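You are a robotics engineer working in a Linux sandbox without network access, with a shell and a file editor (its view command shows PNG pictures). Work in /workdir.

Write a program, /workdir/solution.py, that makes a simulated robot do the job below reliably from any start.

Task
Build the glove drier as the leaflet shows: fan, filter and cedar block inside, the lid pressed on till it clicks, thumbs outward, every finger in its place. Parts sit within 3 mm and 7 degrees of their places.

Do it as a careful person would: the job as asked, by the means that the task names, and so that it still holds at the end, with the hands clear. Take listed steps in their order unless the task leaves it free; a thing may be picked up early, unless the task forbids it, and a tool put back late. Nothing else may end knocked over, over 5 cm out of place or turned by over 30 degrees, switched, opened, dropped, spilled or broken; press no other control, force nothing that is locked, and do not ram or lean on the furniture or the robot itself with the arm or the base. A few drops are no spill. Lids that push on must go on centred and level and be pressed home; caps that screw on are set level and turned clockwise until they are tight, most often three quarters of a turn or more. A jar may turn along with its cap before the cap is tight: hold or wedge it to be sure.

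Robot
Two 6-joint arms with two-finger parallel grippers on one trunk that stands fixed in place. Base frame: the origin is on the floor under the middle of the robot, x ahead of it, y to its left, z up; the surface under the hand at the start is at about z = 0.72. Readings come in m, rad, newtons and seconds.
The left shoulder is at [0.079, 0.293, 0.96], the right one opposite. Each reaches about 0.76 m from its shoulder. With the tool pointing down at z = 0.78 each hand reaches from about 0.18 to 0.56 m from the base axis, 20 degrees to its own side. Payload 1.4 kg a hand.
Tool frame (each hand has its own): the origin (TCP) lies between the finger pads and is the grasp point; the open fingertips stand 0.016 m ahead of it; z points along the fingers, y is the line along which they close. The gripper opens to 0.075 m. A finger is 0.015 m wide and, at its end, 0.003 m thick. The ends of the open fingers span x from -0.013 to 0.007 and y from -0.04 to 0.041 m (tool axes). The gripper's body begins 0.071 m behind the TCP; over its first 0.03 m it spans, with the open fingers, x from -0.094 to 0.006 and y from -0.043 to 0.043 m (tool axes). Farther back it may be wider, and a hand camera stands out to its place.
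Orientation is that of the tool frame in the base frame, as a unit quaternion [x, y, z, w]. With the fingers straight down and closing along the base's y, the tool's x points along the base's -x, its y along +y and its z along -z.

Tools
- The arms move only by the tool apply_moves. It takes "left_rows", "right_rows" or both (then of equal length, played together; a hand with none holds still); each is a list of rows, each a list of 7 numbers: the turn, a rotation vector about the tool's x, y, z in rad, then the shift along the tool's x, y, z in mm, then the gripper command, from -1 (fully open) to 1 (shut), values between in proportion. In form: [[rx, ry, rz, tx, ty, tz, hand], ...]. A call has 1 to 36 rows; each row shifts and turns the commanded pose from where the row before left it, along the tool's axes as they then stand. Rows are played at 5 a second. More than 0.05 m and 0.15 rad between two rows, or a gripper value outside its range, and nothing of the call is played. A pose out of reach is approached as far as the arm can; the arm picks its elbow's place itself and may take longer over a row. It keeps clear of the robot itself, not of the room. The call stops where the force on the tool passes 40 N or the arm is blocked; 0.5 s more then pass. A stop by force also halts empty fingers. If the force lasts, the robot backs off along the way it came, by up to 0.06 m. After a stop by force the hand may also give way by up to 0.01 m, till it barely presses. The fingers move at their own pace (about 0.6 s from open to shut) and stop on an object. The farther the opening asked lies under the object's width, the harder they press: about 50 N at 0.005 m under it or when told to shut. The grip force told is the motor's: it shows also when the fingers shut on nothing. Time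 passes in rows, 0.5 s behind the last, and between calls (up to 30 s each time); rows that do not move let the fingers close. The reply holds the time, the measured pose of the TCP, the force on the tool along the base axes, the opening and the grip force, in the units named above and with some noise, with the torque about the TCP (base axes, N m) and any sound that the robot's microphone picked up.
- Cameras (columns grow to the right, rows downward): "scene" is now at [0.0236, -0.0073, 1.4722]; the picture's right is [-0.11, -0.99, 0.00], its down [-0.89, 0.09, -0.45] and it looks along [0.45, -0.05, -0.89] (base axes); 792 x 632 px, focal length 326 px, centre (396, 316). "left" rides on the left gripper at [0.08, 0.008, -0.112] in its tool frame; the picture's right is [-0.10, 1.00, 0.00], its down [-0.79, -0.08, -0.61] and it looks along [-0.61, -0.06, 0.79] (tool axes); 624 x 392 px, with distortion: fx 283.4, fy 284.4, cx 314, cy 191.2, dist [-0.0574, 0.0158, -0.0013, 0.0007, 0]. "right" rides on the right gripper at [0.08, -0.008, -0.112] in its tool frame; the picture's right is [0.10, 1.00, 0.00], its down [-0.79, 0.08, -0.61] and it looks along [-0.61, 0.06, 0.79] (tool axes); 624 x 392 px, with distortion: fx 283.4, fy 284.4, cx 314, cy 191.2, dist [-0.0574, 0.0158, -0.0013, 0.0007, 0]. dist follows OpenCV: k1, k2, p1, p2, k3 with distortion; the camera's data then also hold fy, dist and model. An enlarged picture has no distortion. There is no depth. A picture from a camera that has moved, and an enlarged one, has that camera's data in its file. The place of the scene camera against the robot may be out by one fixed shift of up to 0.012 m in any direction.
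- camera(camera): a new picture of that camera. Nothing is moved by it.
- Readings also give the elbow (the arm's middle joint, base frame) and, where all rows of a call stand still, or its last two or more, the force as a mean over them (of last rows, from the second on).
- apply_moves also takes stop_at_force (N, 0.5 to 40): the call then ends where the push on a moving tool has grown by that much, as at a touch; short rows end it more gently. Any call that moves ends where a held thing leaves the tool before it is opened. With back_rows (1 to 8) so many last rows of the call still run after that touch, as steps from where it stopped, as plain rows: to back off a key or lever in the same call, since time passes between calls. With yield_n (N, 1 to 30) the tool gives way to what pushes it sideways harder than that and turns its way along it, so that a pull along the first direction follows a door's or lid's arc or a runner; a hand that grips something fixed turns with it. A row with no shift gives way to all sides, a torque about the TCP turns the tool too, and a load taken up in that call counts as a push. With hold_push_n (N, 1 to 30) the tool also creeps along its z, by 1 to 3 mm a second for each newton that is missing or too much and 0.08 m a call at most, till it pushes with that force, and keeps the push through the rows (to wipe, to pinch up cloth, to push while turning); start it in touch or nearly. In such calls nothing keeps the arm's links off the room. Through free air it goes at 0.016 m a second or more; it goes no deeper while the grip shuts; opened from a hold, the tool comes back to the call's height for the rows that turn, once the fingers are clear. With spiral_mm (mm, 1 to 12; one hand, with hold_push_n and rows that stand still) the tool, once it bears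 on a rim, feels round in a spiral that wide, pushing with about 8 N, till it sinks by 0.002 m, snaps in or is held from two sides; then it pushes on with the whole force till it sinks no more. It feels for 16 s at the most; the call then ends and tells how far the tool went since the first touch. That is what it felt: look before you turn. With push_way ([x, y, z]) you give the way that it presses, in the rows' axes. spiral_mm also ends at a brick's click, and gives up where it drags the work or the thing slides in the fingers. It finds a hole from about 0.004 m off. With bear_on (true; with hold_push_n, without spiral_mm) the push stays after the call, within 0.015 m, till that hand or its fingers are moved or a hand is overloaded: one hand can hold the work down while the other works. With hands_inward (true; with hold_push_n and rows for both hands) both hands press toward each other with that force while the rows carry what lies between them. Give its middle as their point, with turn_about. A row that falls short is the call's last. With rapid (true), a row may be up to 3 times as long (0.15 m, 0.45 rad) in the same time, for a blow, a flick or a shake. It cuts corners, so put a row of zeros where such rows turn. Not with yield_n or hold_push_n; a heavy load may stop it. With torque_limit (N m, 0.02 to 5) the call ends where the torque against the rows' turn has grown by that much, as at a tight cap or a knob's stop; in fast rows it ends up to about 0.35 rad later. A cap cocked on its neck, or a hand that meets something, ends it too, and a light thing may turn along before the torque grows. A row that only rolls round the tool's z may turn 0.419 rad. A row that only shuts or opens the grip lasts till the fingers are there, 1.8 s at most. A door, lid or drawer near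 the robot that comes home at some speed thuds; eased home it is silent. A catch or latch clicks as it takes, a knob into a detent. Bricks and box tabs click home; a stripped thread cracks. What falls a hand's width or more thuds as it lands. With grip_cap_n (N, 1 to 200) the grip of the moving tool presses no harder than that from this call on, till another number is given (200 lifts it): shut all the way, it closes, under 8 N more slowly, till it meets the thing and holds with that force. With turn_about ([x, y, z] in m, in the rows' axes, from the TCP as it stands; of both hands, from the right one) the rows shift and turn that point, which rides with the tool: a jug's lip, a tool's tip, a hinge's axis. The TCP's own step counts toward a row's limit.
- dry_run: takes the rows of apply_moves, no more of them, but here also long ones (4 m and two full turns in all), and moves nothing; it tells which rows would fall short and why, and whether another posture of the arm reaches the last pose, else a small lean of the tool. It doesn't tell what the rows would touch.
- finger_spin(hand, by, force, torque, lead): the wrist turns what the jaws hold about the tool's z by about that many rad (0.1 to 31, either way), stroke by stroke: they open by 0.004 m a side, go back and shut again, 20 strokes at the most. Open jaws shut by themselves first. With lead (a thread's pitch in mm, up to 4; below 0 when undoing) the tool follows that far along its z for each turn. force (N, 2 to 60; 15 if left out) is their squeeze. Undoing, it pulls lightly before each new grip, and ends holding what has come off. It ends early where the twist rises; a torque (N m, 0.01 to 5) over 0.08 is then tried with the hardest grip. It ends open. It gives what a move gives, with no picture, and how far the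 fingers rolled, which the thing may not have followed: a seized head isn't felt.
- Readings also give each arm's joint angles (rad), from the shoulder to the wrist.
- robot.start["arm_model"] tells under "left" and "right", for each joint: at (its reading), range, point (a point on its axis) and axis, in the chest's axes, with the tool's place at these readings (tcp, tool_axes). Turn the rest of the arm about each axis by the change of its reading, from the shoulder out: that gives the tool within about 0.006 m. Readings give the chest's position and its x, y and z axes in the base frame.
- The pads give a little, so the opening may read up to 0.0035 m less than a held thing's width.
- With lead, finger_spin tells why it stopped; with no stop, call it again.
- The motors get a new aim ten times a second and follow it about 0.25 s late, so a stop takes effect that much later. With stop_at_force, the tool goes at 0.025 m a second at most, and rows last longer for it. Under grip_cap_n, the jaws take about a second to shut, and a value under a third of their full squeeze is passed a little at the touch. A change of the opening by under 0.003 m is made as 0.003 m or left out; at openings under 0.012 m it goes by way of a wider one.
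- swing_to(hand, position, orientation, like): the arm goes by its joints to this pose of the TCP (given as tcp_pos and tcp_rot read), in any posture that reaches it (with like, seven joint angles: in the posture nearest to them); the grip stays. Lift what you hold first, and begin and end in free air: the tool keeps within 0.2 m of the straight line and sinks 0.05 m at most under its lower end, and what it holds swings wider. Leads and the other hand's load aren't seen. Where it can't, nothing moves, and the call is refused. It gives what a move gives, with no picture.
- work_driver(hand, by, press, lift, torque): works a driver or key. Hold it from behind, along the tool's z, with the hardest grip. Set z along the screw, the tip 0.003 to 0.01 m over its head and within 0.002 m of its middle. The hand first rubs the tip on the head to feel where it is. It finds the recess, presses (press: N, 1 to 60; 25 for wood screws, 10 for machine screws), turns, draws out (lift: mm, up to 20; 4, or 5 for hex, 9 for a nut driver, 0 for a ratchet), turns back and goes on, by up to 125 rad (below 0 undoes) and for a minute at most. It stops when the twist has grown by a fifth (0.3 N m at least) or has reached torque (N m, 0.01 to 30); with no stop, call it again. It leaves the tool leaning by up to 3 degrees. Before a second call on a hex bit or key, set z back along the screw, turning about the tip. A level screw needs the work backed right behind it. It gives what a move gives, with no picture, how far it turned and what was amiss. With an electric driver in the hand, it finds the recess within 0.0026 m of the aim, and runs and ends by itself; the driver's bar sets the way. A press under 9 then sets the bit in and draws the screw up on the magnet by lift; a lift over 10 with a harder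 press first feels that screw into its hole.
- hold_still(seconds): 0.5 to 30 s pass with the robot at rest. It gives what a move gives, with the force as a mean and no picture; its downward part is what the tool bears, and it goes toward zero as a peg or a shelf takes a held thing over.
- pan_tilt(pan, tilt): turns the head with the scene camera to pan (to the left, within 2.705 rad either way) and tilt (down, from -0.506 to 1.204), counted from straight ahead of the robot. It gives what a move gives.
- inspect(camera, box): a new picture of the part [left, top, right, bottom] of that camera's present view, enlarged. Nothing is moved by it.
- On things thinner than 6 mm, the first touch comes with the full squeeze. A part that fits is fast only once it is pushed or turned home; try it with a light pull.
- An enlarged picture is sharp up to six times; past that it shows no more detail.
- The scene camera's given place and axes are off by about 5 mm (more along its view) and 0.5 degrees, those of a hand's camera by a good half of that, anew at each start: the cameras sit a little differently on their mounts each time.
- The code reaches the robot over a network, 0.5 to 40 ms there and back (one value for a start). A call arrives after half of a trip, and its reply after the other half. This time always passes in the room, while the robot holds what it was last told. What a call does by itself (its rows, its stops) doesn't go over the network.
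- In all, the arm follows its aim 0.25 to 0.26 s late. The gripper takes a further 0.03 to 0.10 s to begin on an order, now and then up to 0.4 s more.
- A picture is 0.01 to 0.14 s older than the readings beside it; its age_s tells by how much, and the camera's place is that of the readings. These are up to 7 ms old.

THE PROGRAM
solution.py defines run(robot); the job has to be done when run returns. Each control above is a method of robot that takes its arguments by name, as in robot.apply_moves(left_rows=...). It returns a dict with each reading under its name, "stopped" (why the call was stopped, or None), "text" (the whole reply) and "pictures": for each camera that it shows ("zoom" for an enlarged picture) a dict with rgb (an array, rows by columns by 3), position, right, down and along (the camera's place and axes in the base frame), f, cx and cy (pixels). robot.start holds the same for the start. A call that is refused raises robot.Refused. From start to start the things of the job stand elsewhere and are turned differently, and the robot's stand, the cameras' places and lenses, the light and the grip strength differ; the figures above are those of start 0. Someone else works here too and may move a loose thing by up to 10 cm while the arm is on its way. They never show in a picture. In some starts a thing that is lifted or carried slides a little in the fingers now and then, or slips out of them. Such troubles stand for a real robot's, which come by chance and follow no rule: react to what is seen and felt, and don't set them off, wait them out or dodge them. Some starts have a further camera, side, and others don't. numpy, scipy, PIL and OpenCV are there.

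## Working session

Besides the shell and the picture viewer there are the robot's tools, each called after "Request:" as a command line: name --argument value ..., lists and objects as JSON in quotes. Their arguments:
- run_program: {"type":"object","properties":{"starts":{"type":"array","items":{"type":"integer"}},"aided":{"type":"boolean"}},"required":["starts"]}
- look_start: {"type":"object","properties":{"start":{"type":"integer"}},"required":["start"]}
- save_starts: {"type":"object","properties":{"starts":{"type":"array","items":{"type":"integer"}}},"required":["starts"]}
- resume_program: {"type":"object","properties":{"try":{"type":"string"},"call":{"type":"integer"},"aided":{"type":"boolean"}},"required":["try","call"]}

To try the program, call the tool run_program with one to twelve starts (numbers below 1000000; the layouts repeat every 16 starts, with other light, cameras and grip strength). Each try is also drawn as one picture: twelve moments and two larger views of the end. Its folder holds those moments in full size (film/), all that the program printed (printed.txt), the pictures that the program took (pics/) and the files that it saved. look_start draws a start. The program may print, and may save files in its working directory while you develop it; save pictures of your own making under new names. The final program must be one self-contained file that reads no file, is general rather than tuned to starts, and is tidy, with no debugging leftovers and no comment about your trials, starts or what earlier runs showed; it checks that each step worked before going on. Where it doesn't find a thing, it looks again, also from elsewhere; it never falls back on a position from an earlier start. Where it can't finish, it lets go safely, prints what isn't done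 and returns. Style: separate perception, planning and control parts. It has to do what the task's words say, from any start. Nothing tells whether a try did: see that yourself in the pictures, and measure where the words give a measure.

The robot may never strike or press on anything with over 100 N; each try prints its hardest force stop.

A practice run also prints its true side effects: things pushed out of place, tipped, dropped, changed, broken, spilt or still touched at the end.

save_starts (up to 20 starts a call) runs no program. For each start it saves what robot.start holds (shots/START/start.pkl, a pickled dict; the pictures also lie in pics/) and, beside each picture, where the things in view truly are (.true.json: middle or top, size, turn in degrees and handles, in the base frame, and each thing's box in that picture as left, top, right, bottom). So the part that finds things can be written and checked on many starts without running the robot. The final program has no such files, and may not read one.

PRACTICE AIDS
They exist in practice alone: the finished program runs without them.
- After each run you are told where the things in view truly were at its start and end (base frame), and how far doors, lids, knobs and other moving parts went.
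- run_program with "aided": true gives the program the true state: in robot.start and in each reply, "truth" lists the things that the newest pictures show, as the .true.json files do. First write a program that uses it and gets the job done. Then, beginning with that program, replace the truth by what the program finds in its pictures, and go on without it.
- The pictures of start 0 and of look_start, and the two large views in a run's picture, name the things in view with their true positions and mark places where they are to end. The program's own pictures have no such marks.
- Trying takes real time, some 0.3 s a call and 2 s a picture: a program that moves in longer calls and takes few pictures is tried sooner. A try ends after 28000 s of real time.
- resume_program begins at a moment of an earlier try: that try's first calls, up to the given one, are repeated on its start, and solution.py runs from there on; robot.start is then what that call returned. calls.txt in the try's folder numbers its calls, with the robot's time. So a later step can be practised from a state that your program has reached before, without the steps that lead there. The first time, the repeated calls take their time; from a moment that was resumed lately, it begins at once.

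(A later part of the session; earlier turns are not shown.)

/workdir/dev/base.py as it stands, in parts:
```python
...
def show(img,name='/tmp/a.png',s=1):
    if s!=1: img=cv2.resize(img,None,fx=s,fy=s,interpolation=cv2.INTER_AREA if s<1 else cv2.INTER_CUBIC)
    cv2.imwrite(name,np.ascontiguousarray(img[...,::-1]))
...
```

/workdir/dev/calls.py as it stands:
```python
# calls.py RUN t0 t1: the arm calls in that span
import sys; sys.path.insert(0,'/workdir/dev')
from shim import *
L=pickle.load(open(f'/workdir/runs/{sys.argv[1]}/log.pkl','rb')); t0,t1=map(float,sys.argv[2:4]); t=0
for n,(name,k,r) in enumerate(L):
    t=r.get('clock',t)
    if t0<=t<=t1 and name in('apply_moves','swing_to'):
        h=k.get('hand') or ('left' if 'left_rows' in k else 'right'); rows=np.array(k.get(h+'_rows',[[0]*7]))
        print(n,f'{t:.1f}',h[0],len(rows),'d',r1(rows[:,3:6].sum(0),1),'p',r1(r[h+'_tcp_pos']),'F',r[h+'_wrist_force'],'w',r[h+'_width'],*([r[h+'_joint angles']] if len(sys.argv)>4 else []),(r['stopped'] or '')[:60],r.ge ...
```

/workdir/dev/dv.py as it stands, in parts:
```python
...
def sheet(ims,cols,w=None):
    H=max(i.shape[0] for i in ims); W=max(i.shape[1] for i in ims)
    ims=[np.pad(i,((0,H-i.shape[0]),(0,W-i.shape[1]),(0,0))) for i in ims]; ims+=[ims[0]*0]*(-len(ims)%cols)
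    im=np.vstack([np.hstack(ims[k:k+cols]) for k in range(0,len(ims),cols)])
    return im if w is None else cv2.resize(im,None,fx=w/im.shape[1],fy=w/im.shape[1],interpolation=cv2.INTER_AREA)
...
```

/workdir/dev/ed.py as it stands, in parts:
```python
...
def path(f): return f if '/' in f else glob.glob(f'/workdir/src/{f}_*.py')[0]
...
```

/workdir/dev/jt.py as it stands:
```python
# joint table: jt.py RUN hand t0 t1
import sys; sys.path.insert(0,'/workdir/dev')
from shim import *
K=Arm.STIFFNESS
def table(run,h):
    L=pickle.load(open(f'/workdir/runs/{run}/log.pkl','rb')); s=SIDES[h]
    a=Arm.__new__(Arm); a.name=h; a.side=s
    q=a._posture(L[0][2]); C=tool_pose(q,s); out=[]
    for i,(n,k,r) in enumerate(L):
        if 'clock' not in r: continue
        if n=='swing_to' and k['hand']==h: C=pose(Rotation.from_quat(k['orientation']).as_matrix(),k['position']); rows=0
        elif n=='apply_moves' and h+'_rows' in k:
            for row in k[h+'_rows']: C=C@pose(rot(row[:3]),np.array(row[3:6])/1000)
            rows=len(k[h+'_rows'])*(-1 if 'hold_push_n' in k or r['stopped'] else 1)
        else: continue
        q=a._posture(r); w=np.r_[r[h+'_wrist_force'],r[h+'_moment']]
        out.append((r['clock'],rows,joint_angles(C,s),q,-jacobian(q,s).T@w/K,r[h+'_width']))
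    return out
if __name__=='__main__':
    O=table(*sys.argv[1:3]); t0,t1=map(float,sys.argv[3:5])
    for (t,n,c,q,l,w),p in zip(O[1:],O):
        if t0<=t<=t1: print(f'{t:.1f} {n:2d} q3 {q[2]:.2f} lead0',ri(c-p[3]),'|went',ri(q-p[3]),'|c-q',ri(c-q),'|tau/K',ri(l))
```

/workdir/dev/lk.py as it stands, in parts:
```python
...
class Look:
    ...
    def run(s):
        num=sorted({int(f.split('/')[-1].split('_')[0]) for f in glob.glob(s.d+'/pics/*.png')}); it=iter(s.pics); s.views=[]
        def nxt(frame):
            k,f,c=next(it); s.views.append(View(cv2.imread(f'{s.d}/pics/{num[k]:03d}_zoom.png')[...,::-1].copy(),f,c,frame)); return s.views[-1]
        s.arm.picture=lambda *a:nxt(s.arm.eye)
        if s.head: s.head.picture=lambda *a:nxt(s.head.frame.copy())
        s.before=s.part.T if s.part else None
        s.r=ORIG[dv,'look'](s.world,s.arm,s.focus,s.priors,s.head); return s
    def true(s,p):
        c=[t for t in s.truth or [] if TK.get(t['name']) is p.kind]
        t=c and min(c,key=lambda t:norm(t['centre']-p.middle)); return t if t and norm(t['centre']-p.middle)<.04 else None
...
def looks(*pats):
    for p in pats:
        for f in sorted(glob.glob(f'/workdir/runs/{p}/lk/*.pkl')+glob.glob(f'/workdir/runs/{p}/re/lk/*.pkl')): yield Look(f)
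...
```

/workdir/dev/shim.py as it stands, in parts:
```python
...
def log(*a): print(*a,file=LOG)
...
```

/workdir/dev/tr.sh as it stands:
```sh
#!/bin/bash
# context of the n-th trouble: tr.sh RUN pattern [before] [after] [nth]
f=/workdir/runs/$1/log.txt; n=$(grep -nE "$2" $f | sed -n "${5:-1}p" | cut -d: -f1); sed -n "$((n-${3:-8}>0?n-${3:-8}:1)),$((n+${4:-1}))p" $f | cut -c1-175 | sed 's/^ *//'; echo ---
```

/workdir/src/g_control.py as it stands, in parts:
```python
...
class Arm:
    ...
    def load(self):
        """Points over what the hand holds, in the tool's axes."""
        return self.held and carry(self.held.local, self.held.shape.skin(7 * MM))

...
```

```bash
cd /workdir; sed -n '1,/^class Kind/p' src/b_models.py | sed -n '/^def spigot/,/^def grasps_across/p' | head -120; grep -nE "^==|^!!" runs/032_start67/log.txt | head -16 | cut -c1-160
```

```text
def spigot(x, y, low, high, at=(0, 0)):
    return np.r_[box(x, y, (low, high - 1.2)), box(x - 1.2, y - 1.2, (high - 1.2, high))] + (*at, 0)


def mat_shape():
    solids = [Solid(box((-230.3, 110), 440.3, (-9, -.1)), WOOD), Solid(box((-226.2, 105.8), 436.2, (-1, 0)), FELT)]
    for side in (1, -1):
        solids += [Solid(peg(4, 0, 10, (55, side * y)), WOOD) for y in range(195, 400, 50)]
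        solids.append(Solid(spigot(8.6, 14.6, 0, 12.2, (-45, side * 300)), WOOD))
    solids += [Solid(box((-165, -125), (y - 3, y + 3), (0, 8.2)), WOOD) for y in (-362.4, -378)]
    return Shape(solids, 3 * MM)


def base_shape():
    solids = [Solid(box(51, 136, (0, 8)), WHITE, traced=False), Solid(lathe([(19, 8), (19, 12.2)], sides=32), BLACK),
              Solid(peg(2.6, 12.2, 34.3), (120, 120, 120))]
    for s in (1, -1):
        solids += [Solid(box((s * 50.8, s * 55), 140, (0, 46)), WHITE, .6),
                   Solid(box(55, (s * 135.8, s * 140), (0, 46)), WHITE, .6),
                   Solid(box(18.5, (88 + s * 25.6, 88 + s * 28.5), (8, 16)), WHITE)]
        for t in (1, -1):
            solids += [Solid(box((t * 15.6, t * 18.5), (88 + s * 12.2, 88 + s * 25.6), (8, 16)), WHITE),
                       Solid(box((t * 43, t * 50.8), (-80 + s * 4.3, -80 + s * 8.5), (8, 35.3)), WHITE)]
    return Shape(solids, 2 * MM)


def lid_shape():
    solids = [Solid(box(55, 140, (0, 4)), GREY, .6), Solid(box(50.5, 135.5, (-7, 0)), GREY, traced=False),
              Solid(lathe([(14, 4), (14, 22.4), (12.2, 24.2)], sides=32), WHITE)]
    for y in (72, -72):
        solids += [Solid(spigot(9, 15, 4, 22, (0, y)), (150, 150, 153)),
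                   Solid(box(4.9, (y - 10.9, y + 10.9), (21, 22.05)), BLACK, paint=True)]
    return Shape(solids, 2 * MM)


def wrist_shape():
    return Shape([Solid(box(15, 22, (0, 40.2)), BLACK, 4.7), Solid(spigot(9, 15, 40.2, 58), (66, 66, 68))])


def palm_shape():
    foot = box(14, 21.8, (0, 5.4))
    solids = [Solid(np.r_[foot, box(14, 48, (31, 61))], WHITE, .6),
              Solid(np.r_[foot, box(14, (21.8, 75.2), (29.7, 37))], WHITE, .6),
              Solid(peg(4.4, 37, 54, (0, 64.2)), WHITE)]
    return Shape(solids + [Solid(peg(4.4, 61, 78, (0, y)), WHITE) for y in (-36, -12, 12, 36)])


def filter_shape():
    mesh = [Solid(box(46.9, (s * 3, s * 4.05), (3.6, 26.4)), (205, 205, 208), paint=True) for s in (1, -1)]
    return Shape([Solid(box(50.5, 4, (0, 30)), (45, 125, 200), .5)] + mesh)


def fan_shape():
    return Shape([Solid(lathe([(28, 0), (28, 24)], sides=48), BLACK),
                  Solid(lathe([(22, 23), (22, 24.05)], sides=32), (22, 22, 22), paint=True)])


def tube_shape(radius, height, colour):
    dome = [(radius * np.cos(a), height - radius * (1 - np.sin(a))) for a in np.radians([0, 18, 36, 54, 72, 86])]
    rings = [Solid(lathe([(radius + .05, z - .5), (radius + .05, z + .5)]), (25, 25, 25), paint=True)
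             for z in np.arange(25, height - radius, 9)]
    return Shape([Solid(lathe([(radius, 0)] + dome), colour)] + rings)


def finger_shape(side):
    """A finger in the tool's axes, with its pad at y = 0."""
    def cut(z, back, front, inner, outer):
        return box((back, front), (side * inner, side * outer), (z, z))

    tip, waist, root = cut(15.4, -5.7, 6.5, 0, 2.8), cut(-12, -29, 7.4, .8, 7.1), cut(-54, -62, 8.8, 2.7, 23)
    heel = np.r_[root, cut(-66, -90, 8, 2.7, 24), cut(-49, -90, -62, 2.7, 22), cut(-38, -60, -50, 2.7, 17)]
    return Shape([Solid(np.r_[tip, waist], BLACK), Solid(np.r_[waist, root], BLACK), Solid(heel, BLACK, traced=False)], MM)


def block(x, y, z, colour=BLACK):
    """A box that only hides things or stands in the way."""
    return Shape([Solid(box(x, y, z), colour, traced=False)])


FINGERS = [finger_shape(1), finger_shape(-1)]
GRIPPER = Shape([Solid(points, BLACK, traced=False) for points in (
    box((-94, 8), 45, (-92, -66)), lathe([(31, -170), (31, -92)], (-44, 0), 12), box((-96, -70), 20, (-122, -92)))])
CAMERA_MOUNT = Shape([Solid(np.r_[box((66, 104), 24, (-136, -98)), box((-20, 0), 14, (-135, -110))], BLACK, traced=False)])
CAMERA = Shape([Solid(points, BLACK, traced=False) for points in (
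    box(13, 13, (-26, -1)), np.r_[box(6, 5, 5) + (0, 0, -13), box(6, 5, 5) + (0, 83, 51)])])
LIMBS = {1: block(45, 45, (0, 300)), 2: block((-45, 285), 45, (-20, 105)), 3: block(42, 42, (-110, 30))}
PLATE = Shape([Solid(box((-300, 154), 407, (885, 893)), (70, 70, 70))])
TRUNK = Shape([Solid(box((-300, 157), 412, (865, 897)), BLACK, traced=False),
               Solid(box((-300, 140), 407, (0, 850)), BLACK, traced=False)])


class Grasp:
    """Where the tool stands in a part's axes, how wide the part is there and what speaks against it."""

    def __init__(self, T, width, cost):
        self.T, self.width, self.cost = T, width, cost


FINGERTIP = box((-5.7, 6.5), 0, (15.4, 15.4))


def grasps_across(axis, width, spots, angles, cost=0., down=-Z, bite=None):
25:!! t=129 the thumb isn't where it was
28:== cedar block t=137 medium finger@[606.6 51.1 752.0] left z[-0.6 0.0 -0.8] y[-0.0 -1.0 -0.0] STOP[429.6 363.2 729.0][0.0 0.0 1.0] cpu 18
36:== cedar block t=196 cedar block@[281.0 -348.6 741.0] right z[0.0 -0.6 -0.8] y[1.0 0.0 0.0]  cpu 9
60:== filter t=360 filter@[270.6 -480.5 729.8] right z[-0.6 -0.8 0.0] y[0.0 0.0 1.0] STOP[376.3 -328.7 779.5][1.0 0.0 0.0] cpu 6
68:== filter t=406 filter@[305.0 -255.9 779.2] right z[-1.0 0.0 -0.3] y[-0.0 -1.0 -0.0] STOP[370.8 -323.2 779.5][1.0 0.0 0.0] cpu 2
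76:== filter t=442 filter@[363.8 -337.0 779.4] right z[0.6 0.0 -0.8] y[0.0 1.0 0.0]  cpu 0
113:!! t=664 filter: the filter doesn't enter its seat
119:== filter t=692 filter@[364.1 -335.8 744.0] right z[0.3 0.0 -1.0] y[0.0 1.0 0.0]  cpu 0
134:== fan t=766 fan@[566.9 419.4 741.0] left z[-0.4 0.0 -0.9] y[-0.0 -1.0 -0.0]  cpu 1
147:== lid t=820 lid@[311.2 -15.2 744.6] left z[-0.3 0.3 -0.9] y[-0.7 -0.7 0.0]  cpu 2
160:== left wrist tube t=869 wrist tube@[362.2 185.4 758.0] left z[0.0 -0.3 -1.0] y[1.0 0.0 0.0]  cpu 1
172:== right wrist tube t=920 wrist tube@[444.0 -295.1 758.9] right z[0.4 0.0 -0.9] y[0.0 1.0 0.0]  cpu 1
184:!! t=968 right wrist tube: the right wrist tube doesn't sit right
191:!! t=986 no closer look: no hand can look there
192:!! t=986 no closer look: no hand can look there
193:!! t=986 no closer look: no hand can look there
```

```bash
cd /workdir; sed -n 119,134p runs/032_start67/log.txt | cut -c1-150; grep -n "== filter" -A16 runs/032_start66/log.txt | tail -5 | cut -c1-150;  cat > /tmp/a.py <<'E'
import sys; sys.path.insert(0,'/workdir/dev')
from lk import *
ims=[]
for l in looks('032_start67','032_start66'):
    if l.part and l.part.kind is FILTER and 'take_hold' in l.c1:
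        l.run(); t=l.true(l.part); ims.append((l.tag,t and t['tilt'],l.views[1].image))
print([i[:2] for i in ims])
show(sheet([i[2] for i in ims[1::2]],3),'/tmp/a.jpg')
E
python /tmp/a.py
```

```text
== filter t=692 filter@[364.1 -335.8 744.0] right z[0.3 0.0 -1.0] y[0.0 1.0 0.0]  cpu 0
   [87] tool 0.7/0.2 ag 0.82 0.89/320 d 0.2/0.2  e-t[-7.0 -16.7 -0.0] y-1.0 t180
   [88] tool 0.4/0.1 ag 0.80 0.88/320 d 0.0/0.1  e-t[-7.0 -16.7 -0.0] y-1.0 t180
   [89] tool 0.6/0.1 ag 0.78 0.73/314 d 0.6/0.4  e-t[-6.3 -16.8 -0.3] y-1.0 t180
   [90] tool 0.2/0.4 ag 0.85 0.87/308 d 1.5/3.1 p[0.1 3.0 53.0] r[0.9 -3.3 0.1] e-t[-5.8 -16.5 2.6] y89.0 t178
   [91] tool 1.0/0.1 ag 0.87 0.86/320 d 1.7/0.9 p[3.1 2.0 43.4] r[0.3 -1.8 22.3] e-t[-5.3 -16.7 1.0] y112.0 t179
   [92] tool 0.5/0.1 ag 0.83 0.94/300 d 2.1/3.2 p[-1.3 -0.9 30.4] r[-0.8 3.1 -0.4] e-t[-4.5 -16.2 -0.0] y89.0 t177
   [93] tool 0.3/0.2 ag 0.84 0.92/292 d 1.0/0.3 p[-0.3 -1.0 27.3] r[-0.4 -0.1 -0.8] e-t[-4.5 -16.4 -1.2] y89.0 t179
   [94] tool 0.3/0.1 ag 0.86 0.95/288 d 0.2/0.2 p[-0.1 -0.1 26.1] r[-0.2 -0.2 -0.5] e-t[-4.3 -16.7 -1.4] y89.0 t179
   [95] tool 0.2/0.0 ag 0.85 0.93/284 d 0.2/0.1 p[0.1 0.0 24.8] r[-0.2 -0.2 -0.2] e-t[-4.2 -16.5 -0.7] y90.0 t179
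   push 5 p[0.1 0.5 1.4] r[0.2 -0.3 0.3] -> p[0.4 0.7 0.2] r[0.3 -0.5 0.4] [-1.0, -0.5, 6.6]  
   [96] tool 0.6/0.1 ag 0.80 0.79/320 d 0.9/0.4  e-t[-4.0 -17.4 -1.2] y90.0 t180
   seated [0.0 -0.4 0.2]
  confirms palm True 0.44 1.0
  confirms thumb True 0.14 1.0
== fan t=766 fan@[566.9 419.4 741.0] left z[-0.4 0.0 -0.9] y[-0.0 -1.0 -0.0]  cpu 1
45-   [36] tool 0.8/0.1 ag 0.87 0.90/298 d 1.2/0.6 p[-1.1 -0.7 51.4] r[-0.3 0.8 -0.6] e-t[0.1 1.2 -1.8] y89.0 t1
46-   [37] tool 0.8/0.1 ag 0.85 0.87/294 d 0.2/0.1 p[3.0 0.1 44.0] r[0.5 -0.3 21.8] e-t[0.2 0.8 -2.3] y112.0 t1
47-   [38] tool 0.8/0.1 ag 0.87 0.91/288 d 0.6/0.3 p[0.6 0.0 32.6] r[-0.2 0.1 -0.2] e-t[0.9 0.9 -2.6] y90.0 t0
48-   [39] tool 0.5/0.1 ag 0.86 0.92/278 d 0.4/0.1 p[0.9 0.1 25.7] r[-0.3 0.3 -1.1] e-t[1.2 0.1 -2.6] y89.0 t0
49-   [40] tool 0.2/0.0 ag 0.86 0.93/276 d 0.3/0.1 p[0.7 -0.5 25.6] r[-0.4 0.4 -1.3] e-t[1.0 0.6 -2.7] y89.0 t0
[('032.67/038', 95), ('032.67/039', 95), ('032.67/043', 90), ('032.67/044', 90), ('032.67/048', 90), ('032.67/049', 90), ('032.67/087', 180), ('032.67/088', 180), ('032.66/025', 0), ('032.66/026', 0)]
```

View /tmp/a.jpg

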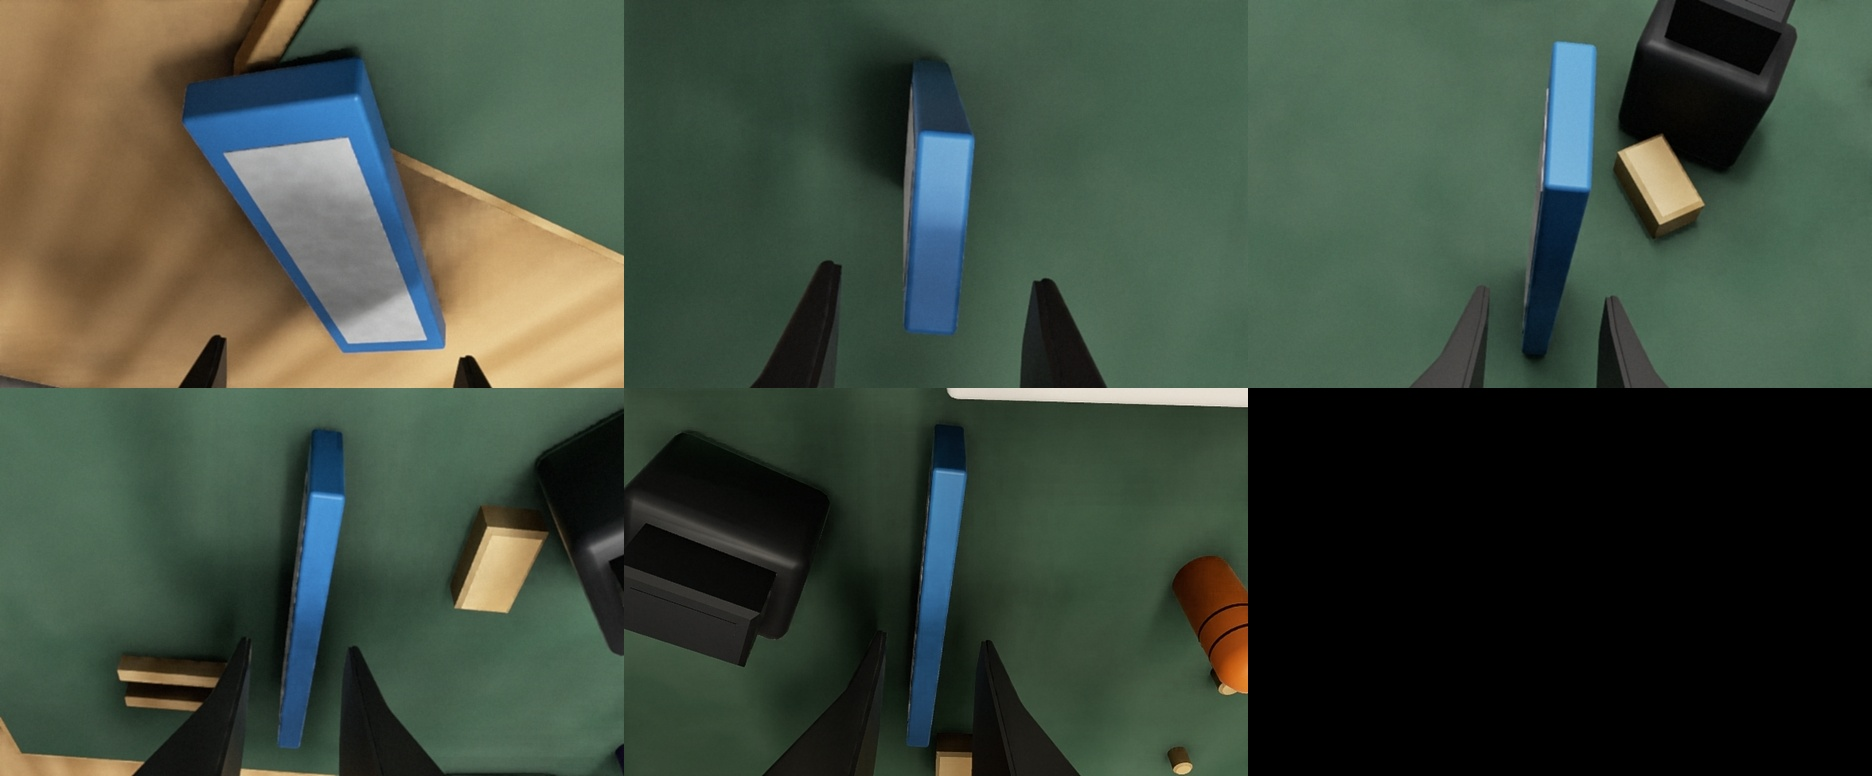

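```bash
cd /workdir; sed -n 76,97p runs/032_start67/log.txt | cut -c1-150 | sed 's/^ *//; s/tool.*ag//'; dev/tr.sh 032_start74 "filter doesn't enter" 38 0 | sed 's/tool.*ag//' | head -24; grep -n "== filter" runs/032_start*/log.txt | cut -c6-140
```

```text
== filter t=442 filter@[363.8 -337.0 779.4] right z[0.6 0.0 -0.8] y[0.0 1.0 0.0]  cpu 0
[48]  0.80 0.65/320 d 0.7/0.8  e-t[-6.8 -16.3 0.1] y-29.0 t90
[49]  0.80 0.65/320 d 0.2/0.1  e-t[-6.7 -16.3 -0.0] y-29.0 t90
[50]  0.79 0.66/320 d 0.6/0.3  e-t[-5.7 -17.1 -1.4] y-30.0 t90
[51]  0.81 0.70/320 d 0.9/0.9 p[-0.7 0.9 53.3] r[0.6 -0.2 0.5] e-t[-3.8 -15.8 -1.0] y89.0 t180
[52]  0.85 0.78/320 d 0.2/0.2 p[3.1 2.6 45.5] r[0.5 -0.5 22.1] e-t[-4.7 -16.3 -0.9] y111.0 t179
[53]  0.80 0.73/320 d 0.5/0.5 p[0.4 -1.3 33.3] r[0.3 -0.3 0.3] e-t[-3.7 -15.1 -1.1] y89.0 t180
[54]  0.78 0.74/320 d 0.3/1.2 p[0.4 2.0 27.5] r[2.1 -0.1 -0.6] e-t[-3.6 -15.3 -0.9] y88.0 t179
[55]  0.80 0.79/320 d 0.3/0.3 p[0.7 3.0 27.6] r[2.6 0.3 -1.4] e-t[-4.2 -15.4 -0.7] y88.0 t179
[56]  0.79 0.73/320 d 0.8/0.3 p[-0.1 3.9 27.8] r[3.1 0.7 -2.1] e-t[-4.8 -15.6 -0.6] y87.0 t178
[57]  0.80 0.79/320 d 1.3/1.7 p[-0.0 3.0 27.3] r[1.7 0.9 -3.6] e-t[-4.7 -17.1 -0.0] y86.0 t178
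[58]  0.80 0.79/320 d 0.2/0.3 p[-0.0 3.6 27.0] r[1.8 1.0 -4.3] e-t[-4.7 -16.5 -0.3] y86.0 t178
[59]  0.80 0.71/320 d 0.9/0.1 p[-0.2 2.8 50.6] r[1.5 1.3 -4.4] e-t[-3.7 -17.2 -0.8] y86.0 t178
[60]  0.83 0.72/320 d 1.0/1.0 p[2.8 4.0 45.0] r[0.4 -0.5 22.9] e-t[-4.7 -15.9 -0.4] y112.0 t180
[61]  0.80 0.78/320 d 0.4/0.5 p[0.6 -0.0 31.9] r[0.4 0.1 0.2] e-t[-3.2 -15.8 -0.5] y89.0 t180
[62]  0.80 0.77/320 d 0.2/1.1 p[1.1 1.1 28.1] r[1.4 0.4 -0.7] e-t[-3.7 -16.0 -0.3] y88.0 t180
[63]  0.80 0.79/320 d 0.9/0.3 p[0.2 3.0 27.7] r[2.0 0.7 -1.4] e-t[-4.5 -16.3 -0.7] y88.0 t179
[64]  0.81 0.81/320 d 1.2/1.5 p[-0.0 2.8 27.5] r[1.3 1.0 -3.2] e-t[-4.7 -17.2 0.1] y87.0 t179
[65]  0.81 0.80/318 d 0.6/0.6 p[0.4 3.4 26.9] r[0.8 1.0 -4.0] e-t[-4.2 -16.4 -0.5] y86.0 t179
[66]  0.80 0.79/320 d 0.6/0.2 p[-0.3 4.0 26.7] r[0.7 1.4 -4.8] e-t[-4.8 -16.8 -0.7] y85.0 t178
[67]  0.82 0.81/320 d 1.4/1.1 p[-0.6 4.3 50.9] r[1.2 1.9 -3.8] e-t[-3.9 -15.6 -0.4] y85.0 t178
[68]  0.86 0.82/320 d 0.3/0.1 p[3.8 2.3 46.2] r[0.1 -0.4 22.1] e-t[-4.8 -15.4 -0.2] y111.0 t179
confirms wrist tube True 0.41 0.57
== filter t=231 filter@[201.4 -356.1 744.0] right z[0.4 0.0 -0.9] y[0.0 1.0 0.0]  cpu 7
[27]  0.86 0.99/320 d 0.2/0.2  e-t[0.4 -0.3 -0.1] y-9.0 t0
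[28]  0.89 0.99/320 d 0.1/0.2  e-t[0.5 -0.3 -0.1] y-9.0 t0
[29]  0.88 0.91/314 d 1.5/1.2  e-t[0.9 -1.0 -1.2] y0.0 t16
[30]  0.79 0.76/320 d 1.8/0.3 p[-2.5 -2.5 51.1] r[-0.1 0.1 0.2] e-t[0.6 -0.9 0.8] y90.0 t1
[31]  0.77 0.77/320 d 0.4/0.3 p[3.9 2.0 45.5] r[0.5 -0.9 -22.3] e-t[0.1 -0.5 0.1] y68.0 t0
[32]  0.80 0.93/316 d 0.9/0.9 p[-0.8 1.3 31.1] r[-0.1 0.8 0.3] e-t[0.8 -0.2 -0.2] y90.0 t1
[33]  0.79 0.91/312 d 0.3/0.2 p[-0.7 -0.6 27.9] r[-0.1 0.2 -0.6] e-t[-0.4 -0.9 -0.5] y89.0 t1
[34]  0.79 0.91/298 d 0.1/0.3 p[-1.1 -0.0 26.6] r[-0.0 0.4 -0.1] e-t[0.3 -0.4 0.2] y90.0 t0
[35]  0.79 0.93/304 d 0.1/0.0 p[-1.2 -0.0 26.4] r[-0.1 0.4 -0.2] e-t[0.3 -0.4 -0.1] y90.0 t0
[36]  0.80 0.92/296 d 0.3/0.2 p[-0.8 -0.0 25.9] r[-0.1 0.2 -0.2] e-t[0.6 -0.5 -0.6] y90.0 t0
[37]  0.79 0.92/298 d 0.2/0.1 p[-0.8 -0.1 25.7] r[-0.0 0.3 -0.1] e-t[0.5 -0.4 -0.8] y90.0 t0
[38]  0.80 0.79/320 d 1.0/1.0 p[-2.2 -1.0 50.0] r[-0.4 -0.1 -0.3] e-t[0.2 -0.3 0.5] y89.0 t1
[39]  0.76 0.77/320 d 0.2/0.2 p[3.4 2.0 46.3] r[0.6 -0.6 -22.2] e-t[-0.0 -0.6 0.8] y68.0 t0
[40]  0.81 0.92/318 d 1.0/0.9 p[-0.7 -0.2 30.3] r[-0.4 1.1 -0.2] e-t[0.1 -0.5 -0.2] y89.0 t1
[41]  0.80 0.93/310 d 0.1/0.1 p[-0.9 0.1 27.7] r[0.1 0.6 -0.9] e-t[0.6 -0.4 -0.9] y89.0 t0
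[42]  0.80 0.92/308 d 0.4/0.3 p[-1.3 0.1 27.7] r[0.1 0.8 -0.5] e-t[0.1 -0.3 0.1] y89.0 t0
[43]  0.80 0.92/304 d 0.5/0.1 p[-0.8 -0.0 27.4] r[-0.1 0.6 -0.5] e-t[0.7 -0.4 -0.2] y89.0 t0
[44]  0.78 0.92/306 d 0.2/0.1 p[-0.8 -0.1 27.5] r[-0.3 0.6 -0.6] e-t[0.6 -0.4 -0.1] y89.0 t1
[45]  0.80 0.91/306 d 0.0/0.0 p[-0.7 -0.2 27.7] r[-0.7 0.5 -0.8] e-t[0.6 -0.4 -0.9] y89.0 t1
[46]  0.79 0.74/320 d 1.3/1.0 p[0.8 -0.4 50.3] r[-0.9 -0.2 -0.8] e-t[1.1 -0.5 -1.2] y89.0 t1
[47]  0.77 0.79/320 d 0.2/0.3 p[2.5 2.2 46.0] r[0.8 -0.1 -22.3] e-t[1.2 -0.4 -0.6] y67.0 t1
[48]  0.81 0.89/316 d 0.7/0.5 p[-0.7 2.9 33.2] r[0.0 0.4 0.1] e-t[0.9 -0.5 -0.4] y90.0 t0
032_start65/log.txt:64:== filter t=315 filter@[427.0 -499.3 744.0] right z[0.1 0.0 -1.0] y[-0.0 -1.0 -0.0]  cpu 0
032_start66/log.txt:33:== filter t=213 filter@[363.0 -258.8 744.0] right z[0.1 0.0 -1.0] y[0.0 1.0 0.0]  cpu 0
032_start67/log.txt:60:== filter t=360 filter@[270.6 -480.5 729.8] right z[-0.6 -0.8 0.0] y[0.0 0.0 1.0] STOP[376.3 -328.7 779.5][1.0 0
032_start67/log.txt:68:== filter t=406 filter@[305.0 -255.9 779.2] right z[-1.0 0.0 -0.3] y[-0.0 -1.0 -0.0] STOP[370.8 -323.2 779.5][1.
032_start67/log.txt:76:== filter t=442 filter@[363.8 -337.0 779.4] right z[0.6 0.0 -0.8] y[0.0 1.0 0.0]  cpu 0
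032_start67/log.txt:119:== filter t=692 filter@[364.1 -335.8 744.0] right z[0.3 0.0 -1.0] y[0.0 1.0 0.0]  cpu 0
032_start68/log.txt:47:== filter t=283 filter@[251.3 -439.6 744.0] right z[0.0 0.0 -1.0] y[0.0 1.0 0.0]  cpu 0
032_start69/log.txt:78:== filter t=481 filter@[258.6 -137.1 744.0] right z[0.1 0.0 -1.0] y[-0.0 -1.0 -0.0]  cpu 0
032_start71/log.txt:48:== filter t=303 filter@[312.8 -433.1 744.0] right z[0.1 0.0 -1.0] y[0.0 1.0 0.0]  cpu 0
032_start73/log.txt:40:== filter t=253 filter@[229.8 -277.4 744.0] right z[0.0 0.0 -1.0] y[0.0 1.0 0.0]  cpu 2
032_start74/log.txt:40:== filter t=231 filter@[201.4 -356.1 744.0] right z[0.4 0.0 -0.9] y[0.0 1.0 0.0]  cpu 7
032_start74/log.txt:82:== filter t=487 filter@[419.9 -269.2 743.8] right z[0.0 0.0 -1.0] y[0.0 1.0 0.0]  cpu 0
```

```bash
cd /workdir; for s in 032_start65 032_start66 032_start68 032_start69 032_start71 032_start73 032_start74 031_start56 031_start62; do echo $s; awk '/^==/{f=($2=="filter")} f' runs/$s/log.txt | tac | sed '/^==/q' | tac | grep -oE 'p\[[^]]*\] r\[[^]]*\]' | awk -F'[][ ]' '$4<35{printf "(%s %s %s|%s %s %s) ",$2,$3,$4,$7,$8,$9}'; echo; done
```

```text
032_start65
(0.4 -0.1 32.7|0.3 0.4 0.0) (-0.7 -0.6 22.4|-0.3 1.2 -0.3) (0.3 -0.9 0.1|-0.1 0.0 -0.2) (0.5 -0.7 -2.0|-0.0 0.0 -0.1) 
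032_start66
(0.9 1.8 33.6|-0.1 -0.4 -0.2) (0.6 0.2 26.6|-0.1 -0.1 -0.9) (0.5 0.2 26.7|-0.1 -0.0 -0.8) (0.5 0.1 26.5|-0.1 -0.1 -0.7) (0.5 0.1 26.5|0.0 -0.1 -0.7) (0.5 0.1 26.4|0.0 -0.0 -0.6) (0.6 0.0 32.6|-0.2 0.1 -0.2) (0.9 0.1 25.7|-0.3 0.3 -1.1) (0.7 -0.5 25.6|-0.4 0.4 -1.3) (0.7 -0.6 25.7|-0.4 0.4 -1.2) (0.8 -0.5 25.6|-0.4 0.2 -1.1) (0.6 -0.5 25.8|-0.3 0.3 -1.0) (0.6 2.1 34.4|-0.0 -0.7 -0.0) (0.6 -0.4 25.9|-0.3 0.2 -1.0) (0.5 -0.5 25.4|-0.4 0.5 -0.8) (0.4 -0.4 25.2|-0.3 0.5 -0.6) (0.3 -0.3 24.1|-0.2 0.6 -0.5) (0.2 -0.1 0.4|-0.2 -0.0 -0.0) (0.6 0.3 -0.9|-0.2 -0.2 0.1) 
032_start68
(0.6 -1.2 32.1|0.1 -0.7 -0.0) (0.8 0.1 25.6|0.4 -0.5 -0.5) (0.7 -0.2 25.1|0.6 -0.3 -0.5) (0.5 -0.1 22.8|0.7 -0.0 -0.4) (2.0 -0.7 2.4|0.3 -0.6 -0.2) (2.0 -0.4 -1.3|0.3 -0.6 -0.2) 
032_start69
(-0.3 -1.6 33.0|-0.1 -0.2 -0.4) (-0.4 -0.8 25.3|0.2 0.3 -0.4) (-0.2 -0.5 22.8|0.4 0.1 -0.4) (0.5 -0.6 1.3|0.3 -0.0 -0.2) (0.8 -0.0 -1.0|0.4 -0.0 -0.2) 
032_start71
(1.0 -0.6 33.4|-0.3 -0.1 0.1) (1.3 -0.2 25.6|-0.4 -0.3 -1.0) (1.1 -0.1 24.4|-0.3 -0.0 -0.4) (1.0 0.0 1.1|0.1 -0.3 -0.1) (1.0 0.3 -2.3|0.2 -0.3 0.1) 
032_start73
(0.2 -1.3 32.6|0.5 0.2 0.0) (0.2 0.2 25.5|0.4 0.1 -0.3) (-0.1 -0.1 22.9|0.4 0.5 -0.1) (0.9 -0.8 3.7|0.1 -0.0 -0.1) (1.0 -0.1 -1.2|0.2 -0.1 0.0) 
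032_start74
(0.5 -2.2 30.8|-0.2 0.9 0.1) (-0.1 -1.3 27.2|-0.3 0.1 -0.7) (-0.2 -0.1 25.3|-0.2 0.0 -0.1) (-0.7 -0.1 23.1|-0.1 0.4 -0.1) (0.9 -0.3 1.4|-0.1 -0.1 0.3) (0.3 -0.2 1.0|0.0 -0.0 0.3) 
031_start56
(0.2 -0.8 29.9|0.0 0.4 0.1) (0.7 -0.4 26.4|-0.2 0.2 -0.7) (0.9 0.0 25.5|-0.1 0.0 -0.6) (0.7 -0.2 24.6|-0.0 0.2 -0.4) (0.9 -1.3 -0.6|0.0 -0.1 0.0) (0.9 -0.5 -1.6|0.1 -0.1 0.1) 
031_start62
(1.2 -1.8 29.7|-0.0 0.0 -0.4) (0.9 -0.1 21.6|-0.2 0.3 -0.6) (0.8 0.3 0.6|0.1 -0.1 -0.1) (0.7 0.5 -2.9|-0.0 -0.1 -0.1) 
```

```bash
cd /workdir; dev/tr.sh 032_start65 "blocked" 5 3; python dev/calls.py 032_start65 474 483 j | tail -4; for s in 68 69 73; do dev/tr.sh 032_start$s "out of reach" 5 0; done; dev/tr.sh 032_start68 "out of reach" 5 0 2; python - <<'E'
import pickle
for s in (65,68,69,73):
    L=pickle.load(open(f'/workdir/runs/032_start{s}/log.pkl','rb'))
    for n,k,r in L:
        if n=='apply_moves' and ('out of reach' in r.get('text','') or 'blocked' in (r.get('stopped') or '')):
            h='left' if 'left_rows' in k else 'right'
            print(s,r['clock'],len(k[h+'_rows']),[a for a in k if 'rows' not in a],r[h+'_joint angles'],r[h+'_tcp_pos'],r[h+'_wrist_force'],r['text'][:150].split('\n')[0])
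E
```

```text
[60] tool 0.9/0.1 ag 0.84 0.90/320 d 1.7/0.2  
seated [0.2 -1.0 0.1]
confirms thumb True 0.44 1.0
confirms medium finger True 0.43 1.0
== left wrist tube t=473 wrist tube@[229.1 226.6 758.0] right z[0.4 0.0 -0.9] y[0.0 1.0 0.0]  cpu 1
!! t=482 left wrist tube: the right arm was stopped: stopped in row 26 (right hand): the arm was blocked (arm near the robot's body); the commanded pose is now the measured on
confirms thumb True 0.44 1.0
confirms medium finger True 0.45 1.0
== left wrist tube t=490 wrist tube@[229.1 226.6 758.0] left z[0.1 0.0 -1.0] y[0.0 1.0 0.0]  cpu 1
---
510 475.7 r 1 d [0.0 0.0 0.0] p [282.7 -382.2 1057.0] F [-0.7, 0.3, -1.1] w 0.0378 [-0.3, -0.106, 0.0, 1.602, 1.45, 1.571, -0.295]  
512 481.3 r 26 d [-284.2 640.8 340.7] p [243.1 222.0 817.3] F [1.4, 2.3, 0.3] w 0.0617 [1.23, 1.031, 0.0, 0.942, 0.747, 1.557, -0.012] stopped in row 26 (right hand): the arm was blocked (arm nea 
513 482.0 r 1 d [0.0 0.0 0.0] p [243.6 221.8 816.9] F [0.8, -0.5, 0.6] w 0.0617 [1.229, 1.031, 0.0, 0.942, 0.747, 1.557, -0.012]  
seated [0.1 -0.3 0.1]
confirms medium finger True 0.35 1.0
== fan t=351 fan@[201.6 210.2 741.0] right z[-0.3 0.0 -0.9] y[-0.0 -1.0 -0.0]  cpu 9
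[40] tool 0.4/0.4 ag 0.84 0.83/320 d 0.3/0.2  e-t[-0.7 -1.0 0.2] y-95.0 t0
[41] tool 0.2/0.1 ag 0.83 0.79/320 d 0.1/0.1  e-t[-0.6 -0.9 0.2] y-95.0 t0
!! t=372 fan: the right arm was stopped: out of reach
---
push 5 p[0.5 -0.6 1.3] r[0.3 -0.0 -0.2] -> p[0.8 -0.0 -1.0] r[0.4 -0.0 -0.2] [2.7, 1.0, 5.8]  
[57] tool 1.1/0.2 ag 0.85 0.79/320 d 1.5/0.4  e-t[1.0 -0.2 -1.9] y-90.0 t0
seated [0.2 -0.9 0.2]
== fan t=555 fan@[230.6 422.1 741.0] left z[-0.1 0.0 -1.0] y[0.0 1.0 0.0]  cpu 3
[58] tool 2.9/0.2 ag 0.75 0.82/320 d 0.3/0.1  e-t[0.5 0.3 0.0] y-32.0 t0
!! t=569 fan: the left arm was stopped: out of reach
---
push 5 p[0.9 -0.8 3.7] r[0.1 -0.0 -0.1] -> p[1.0 -0.1 -1.2] r[0.2 -0.1 0.0] [0.6, -0.7, 6.2]  
[37] tool 0.6/0.2 ag 0.87 0.81/320 d 1.1/0.3  e-t[-0.1 -1.1 -1.1] y-90.0 t0
seated [0.1 -0.7 0.2]
== fan t=319 fan@[220.0 228.9 741.0] right z[-0.4 0.0 -0.9] y[-0.0 -1.0 -0.0]  cpu 3
[38] tool 0.8/0.4 ag 0.81 0.93/320 d 0.6/0.1  e-t[0.5 -1.3 0.1] y-4.0 t0
!! t=331 fan: the right arm was stopped: out of reach
---
[45] tool 1.7/0.4 ag 0.73 0.76/320 d 1.0/0.7 p[1.5 -1.8 16.3] r[0.2 -0.0 -0.4] e-t[0.2 -0.3 0.4] y-90.0 t1
[46] tool 0.7/0.1 ag 0.73 0.81/320 d 1.6/0.7  e-t[-0.5 -0.8 -0.2] y-89.0 t0
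confirms medium finger True 0.35 1.0
== fan t=450 fan@[201.4 210.1 741.2] left z[-0.3 0.0 -1.0] y[0.0 1.0 0.0]  cpu 18
[47] tool 1.1/0.4 ag 0.76 0.68/320 d 0.3/0.1  e-t[-0.5 -0.7 0.4] y-95.0 t0
!! t=476 fan: the left arm was stopped: out of reach
---
65 481.3 26 [] [1.23, 1.031, 0.0, 0.942, 0.747, 1.557, -0.012] [0.2431, 0.222, 0.8173] [1.4, 2.3, 0.3] clock: 481.3
68 371.2 7 [] [1.21, 1.075, 0.0, 0.965, 0.843, 1.255, -0.36] [0.2093, 0.1982, 0.7892] [-1.7, -5.6, 0.2] clock: 371.2
68 474.9 5 [] [0.689, 0.379, 0.0, 2.262, 0.817, 1.522, -0.618] [0.209, 0.1996, 0.8012] [-0.1, 0.4, 1.5] clock: 474.9
69 362.1 1 [] [1.197, 1.166, 0.0, 0.913, 0.386, 1.395, -0.346] [0.2746, -0.2865, 0.7847] [0.9, 0.2, -0.1] clock: 362.1
69 395.0 7 [] [1.197, 1.136, 0.0, 0.883, 0.449, 1.393, -0.356] [0.2745, -0.2866, 0.806] [0.4, 0.0, 0.2] clock: 395.0
69 399.9 7 [] [1.196, 1.119, 0.0, 0.826, 0.527, 1.393, -0.356] [0.2752, -0.2865, 0.8279] [-0.7, -0.7, -0.3] clock: 399.9
69 567.9 5 [] [-1.009, 0.223, 0.0, 2.492, 0.375, 1.494, 0.794] [0.2119, 0.4585, 0.7804] [-0.6, 0.5, 1.1] clock: 567.9
73 330.1 4 [] [1.243, 1.025, 0.0, 1.044, 0.696, 1.401, -0.37] [0.2218, 0.2152, 0.7941] [-1.0, -5.3, 1.1] clock: 330.1
```

```bash
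cd /workdir; grep -nE "^==|^!!" runs/032_start69/log.txt | head -16 | cut -c1-165; python dev/jt.py 032_start69 left 352 402 | cut -c1-112;  python - <<'E'
import pickle
L=pickle.load(open(f'/workdir/runs/032_start69/log.pkl','rb'))
for n,k,r in L:
    if n=='apply_moves' and ('blocked' in (r.get('stopped') or '')): print(r['text'][-420:],'\n')
L=pickle.load(open(f'/workdir/runs/032_start68/log.pkl','rb'))
for n,k,r in L:
    if n=='apply_moves' and ('out of reach' in r['text']): print([l for l in r['text'].split('\n') if 'reach' in l])
E
```

```text
16:!! t=94 the thumb isn't where it was
19:== cedar block t=100 wrist tube@[316.6 -205.9 758.0] left z[0.4 0.0 -0.9] y[0.0 1.0 0.0] STOP[400.7 270.5 729.0][0.0 0.0 1.0] cpu 8
21:!! t=116 cedar block: the wrist tube stands otherwise than was thought
23:== cedar block t=124 wrist tube@[314.7 -193.8 757.9] right z[0.0 0.0 -1.0] y[0.0 1.0 0.0] STOP[399.6 -169.5 729.0][0.0 0.0 1.0] cpu 5
25:!! t=136 cedar block: the wrist tube isn't seen where it was
27:!! t=144 the wrist tube isn't where it was
30:== cedar block t=152 wrist tube@[316.3 -205.5 758.0] right z[0.0 0.0 -1.0] y[1.0 0.0 0.0] STOP[399.6 -169.5 729.0][0.0 0.0 1.0] cpu 3
34:!! t=180 cedar block: the right arm was stopped: stopped in row 18 (right hand): the held thing left the tool; the commanded pose is now the measured one
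38:== cedar block t=205 wrist tube@[298.4 -250.6 758.1] right z[0.0 0.0 -1.0] y[1.0 0.0 0.0] STOP[399.6 -169.5 729.0][0.0 0.0 1.0] cpu 3
44:== cedar block t=242 cedar block@[181.3 -261.6 738.1] right z[-0.9 0.0 -0.5] y[0.0 1.0 0.0] STOP[299.4 -237.3 744.0][1.0 0.0 0.0] cpu 10
50:== cedar block t=292 cedar block@[301.0 -249.5 744.2] right z[-0.8 0.0 -0.6] y[-0.0 -1.0 -0.0] STOP[299.4 -249.3 729.0][0.0 0.0 1.0] cpu 8
56:== cedar block t=345 cedar block@[299.5 -249.5 741.1] left z[0.5 0.0 -0.9] y[0.0 1.0 0.0]  cpu 0
59:!! t=363 cedar block: the left arm was stopped: stopped in row 1 (left hand): the arm was blocked; the commanded pose is now the measured one
60:== cedar block t=371 cedar block@[300.5 -250.4 740.7] left z[-0.5 0.0 -0.9] y[-0.0 -1.0 -0.0]  cpu 4
63:!! t=396 cedar block: the left arm was stopped: stopped in row 7 (left hand): the arm was blocked; the commanded pose is now the measured one
64:!! t=401 freeing the left hand: the left arm was stopped: stopped in row 7 (left hand): the arm was blocked; the commanded pose is now the measured one
353.7 28 q3 1.06 lead0 -1484 1141 -538 -1042  190   65 |went -1478 1114 -540 -1033  184   58 |c-q   -6   26    2
355.9  5 q3 1.00 lead0  -17   89  -82  -21  -18  -22 |went  -10   63  -64  -14   -5   -9 |c-q   -8   26  -18   -
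356.6  1 q3 1.00 lead0    1   -5   -1    1   17   -1 |went    2   -0   -3    2    3   -0 |c-q   -2   -4    2   -
357.4  1 q3 1.00 lead0    1   -5   -1    1   20   -1 |went    0   -1    2   -1    3    0 |c-q    0   -4   -3    
358.1  1 q3 1.00 lead0    1   -5   -1    1   19   -1 |went    0   -1    1   -0    4    0 |c-q    0   -4   -3    
360.8  7 q3 0.91 lead0  -16  123 -110  -24  -27  -29 |went  -12   96  -85  -19  -19  -19 |c-q   -4   27  -24   -
362.1 -1 q3 0.91 lead0    1   -5   -3  -19   19   -1 |went    3   -1   -2   -4    8   -0 |c-q   -2   -4   -1  -1
362.9  0 q3 0.91 lead0    0   -0    0   -0    0    0 |went    0    0    0    0    0    0 |c-q    0   -0    0   -
364.8  7 q3 1.07 lead0   21 -187  169    9   16   22 |went   17 -151  153    3    7   12 |c-q    4  -36   16    
371.3 29 q3 1.61 lead0 1485 -1132  547 1070 -193  -68 |went 1483 -1124  541 1058 -181  -54 |c-q    2   -8    6  
377.0  0 q3 1.61 lead0    0   -0    0   -0    0    0 |went   -2   -0    4   -2    0   -1 |c-q    2    0   -4    
383.2 28 q3 1.09 lead0 -1488 1133 -520 -1058  183   68 |went -1484 1112 -521 -1055  176   58 |c-q   -4   21    1
385.2  4 q3 1.02 lead0  -13   85  -89   14   12   16 |went   -5   61  -72    3    4    5 |c-q   -8   24  -17   1
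387.9  7 q3 0.92 lead0  -19  125 -120   -8  -15  -25 |went  -14   95  -94   -6   -9  -12 |c-q   -5   31  -26   -
388.6  1 q3 0.92 lead0   -0   33   -4  -18   11   -1 |went    1    6   -0   -2    3   -0 |c-q   -1   26   -4  -1
389.4  1 q3 0.93 lead0   -0   -3   -4  -18   10   -1 |went    2   -3    2   -2    1    1 |c-q   -2   -0   -7  -1
390.1  1 q3 0.92 lead0   -0   -3   -4  -18   -2   -1 |went    1    1   -3   -6   -0    2 |c-q   -1   -5   -2  -1
391.8  2 q3 0.92 lead0   -1   -5   -2  -12   -1   -3 |went   -0   -0   -0    0    0   -0 |c-q   -1   -4   -1  -1
392.6  1 q3 0.92 lead0   -1   -4   -1  -13   -1   -3 |went   -0    0   -0   -0   -0   -0 |c-q   -1   -4   -1  -1
395.0 -7 q3 0.88 lead0    2  -71  -47   77   -0   -1 |went    2  -26  -40   72    2    0 |c-q    0  -45   -6    
395.8  0 q3 0.88 lead0   -0   -0    0   -0    0    0 |went   -0    1   -1    0   -0   -2 |c-q    0   -1    1   -
396.7  2 q3 0.88 lead0    0   -1    1   -0    0    2 |went   -0    0    0   -0   -0    0 |c-q    0   -1    1   -
397.4  1 q3 0.88 lead0    0   -1    1   -0    0    2 |went    0   -0    0    0    0    0 |c-q    0   -1    1   -
399.9 -7 q3 0.83 lead0    3  -63  -63   85    1    4 |went    1  -18  -55   78    0    2 |c-q    1  -45   -8    
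400.6  0 q3 0.82 lead0    0    0    0   -0    0    0 |went   -1    2   -2    0   -0    0 |c-q    1   -2    2   -
401.6  2 q3 0.82 lead0    1   -2    2   -0    0   -0 |went    0    0    0    0    0    0 |c-q    1   -2    2   -
.0
right_joint angles: [-0.311, -0.105, 0.0, 1.604, 1.452, 1.564, -0.305]
right_elbow: [0.0529, -0.2979, 1.2229]
left joints allow a turn about the tool's z of: [0.698, -2.443]
chest position: [0.0002, 0.0001, 0.9602]
chest axes: [[1.0, 0.0, 0.0], [0.0, 1.0, 0.0], [0.0, 0.0, 1.0]]
head pan, tilt: [0.0, 1.052]
stops so far: 1
stopped in row 1 (left hand): the arm was blocked; the commanded pose is now the measured one 

.0
right_joint angles: [-0.311, -0.105, 0.0, 1.604, 1.452, 1.564, -0.305]
right_elbow: [0.0529, -0.2979, 1.2229]
left joints allow a turn about the tool's z of: [1.745, -2.443]
chest position: [0.0002, 0.0001, 0.9602]
chest axes: [[1.0, 0.0, 0.0], [0.0, 1.0, 0.0], [0.0, 0.0, 1.0]]
head pan, tilt: [0.0, 1.052]
stops so far: 2
stopped in row 7 (left hand): the arm was blocked; the commanded pose is now the measured one 

.0
right_joint angles: [-0.311, -0.105, 0.0, 1.604, 1.452, 1.564, -0.305]
right_elbow: [0.0529, -0.2979, 1.2229]
left joints allow a turn about the tool's z of: [1.745, -2.443]
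chest position: [0.0002, 0.0001, 0.9602]
chest axes: [[1.0, 0.0, 0.0], [0.0, 1.0, 0.0], [0.0, 0.0, 1.0]]
head pan, tilt: [0.0, 1.052]
stops so far: 3
stopped in row 7 (left hand): the arm was blocked; the commanded pose is now the measured one 

["right hand out of reach, approached as far as the arm can: row 1 (row 1: the arm would meet the robot's body; short by 0.003 m and 0.0 rad)"]
["left hand out of reach, approached as far as the arm can: row 1 (row 1: the arm would meet the robot's body; short by 0.003 m and 0.0 rad)"]
```

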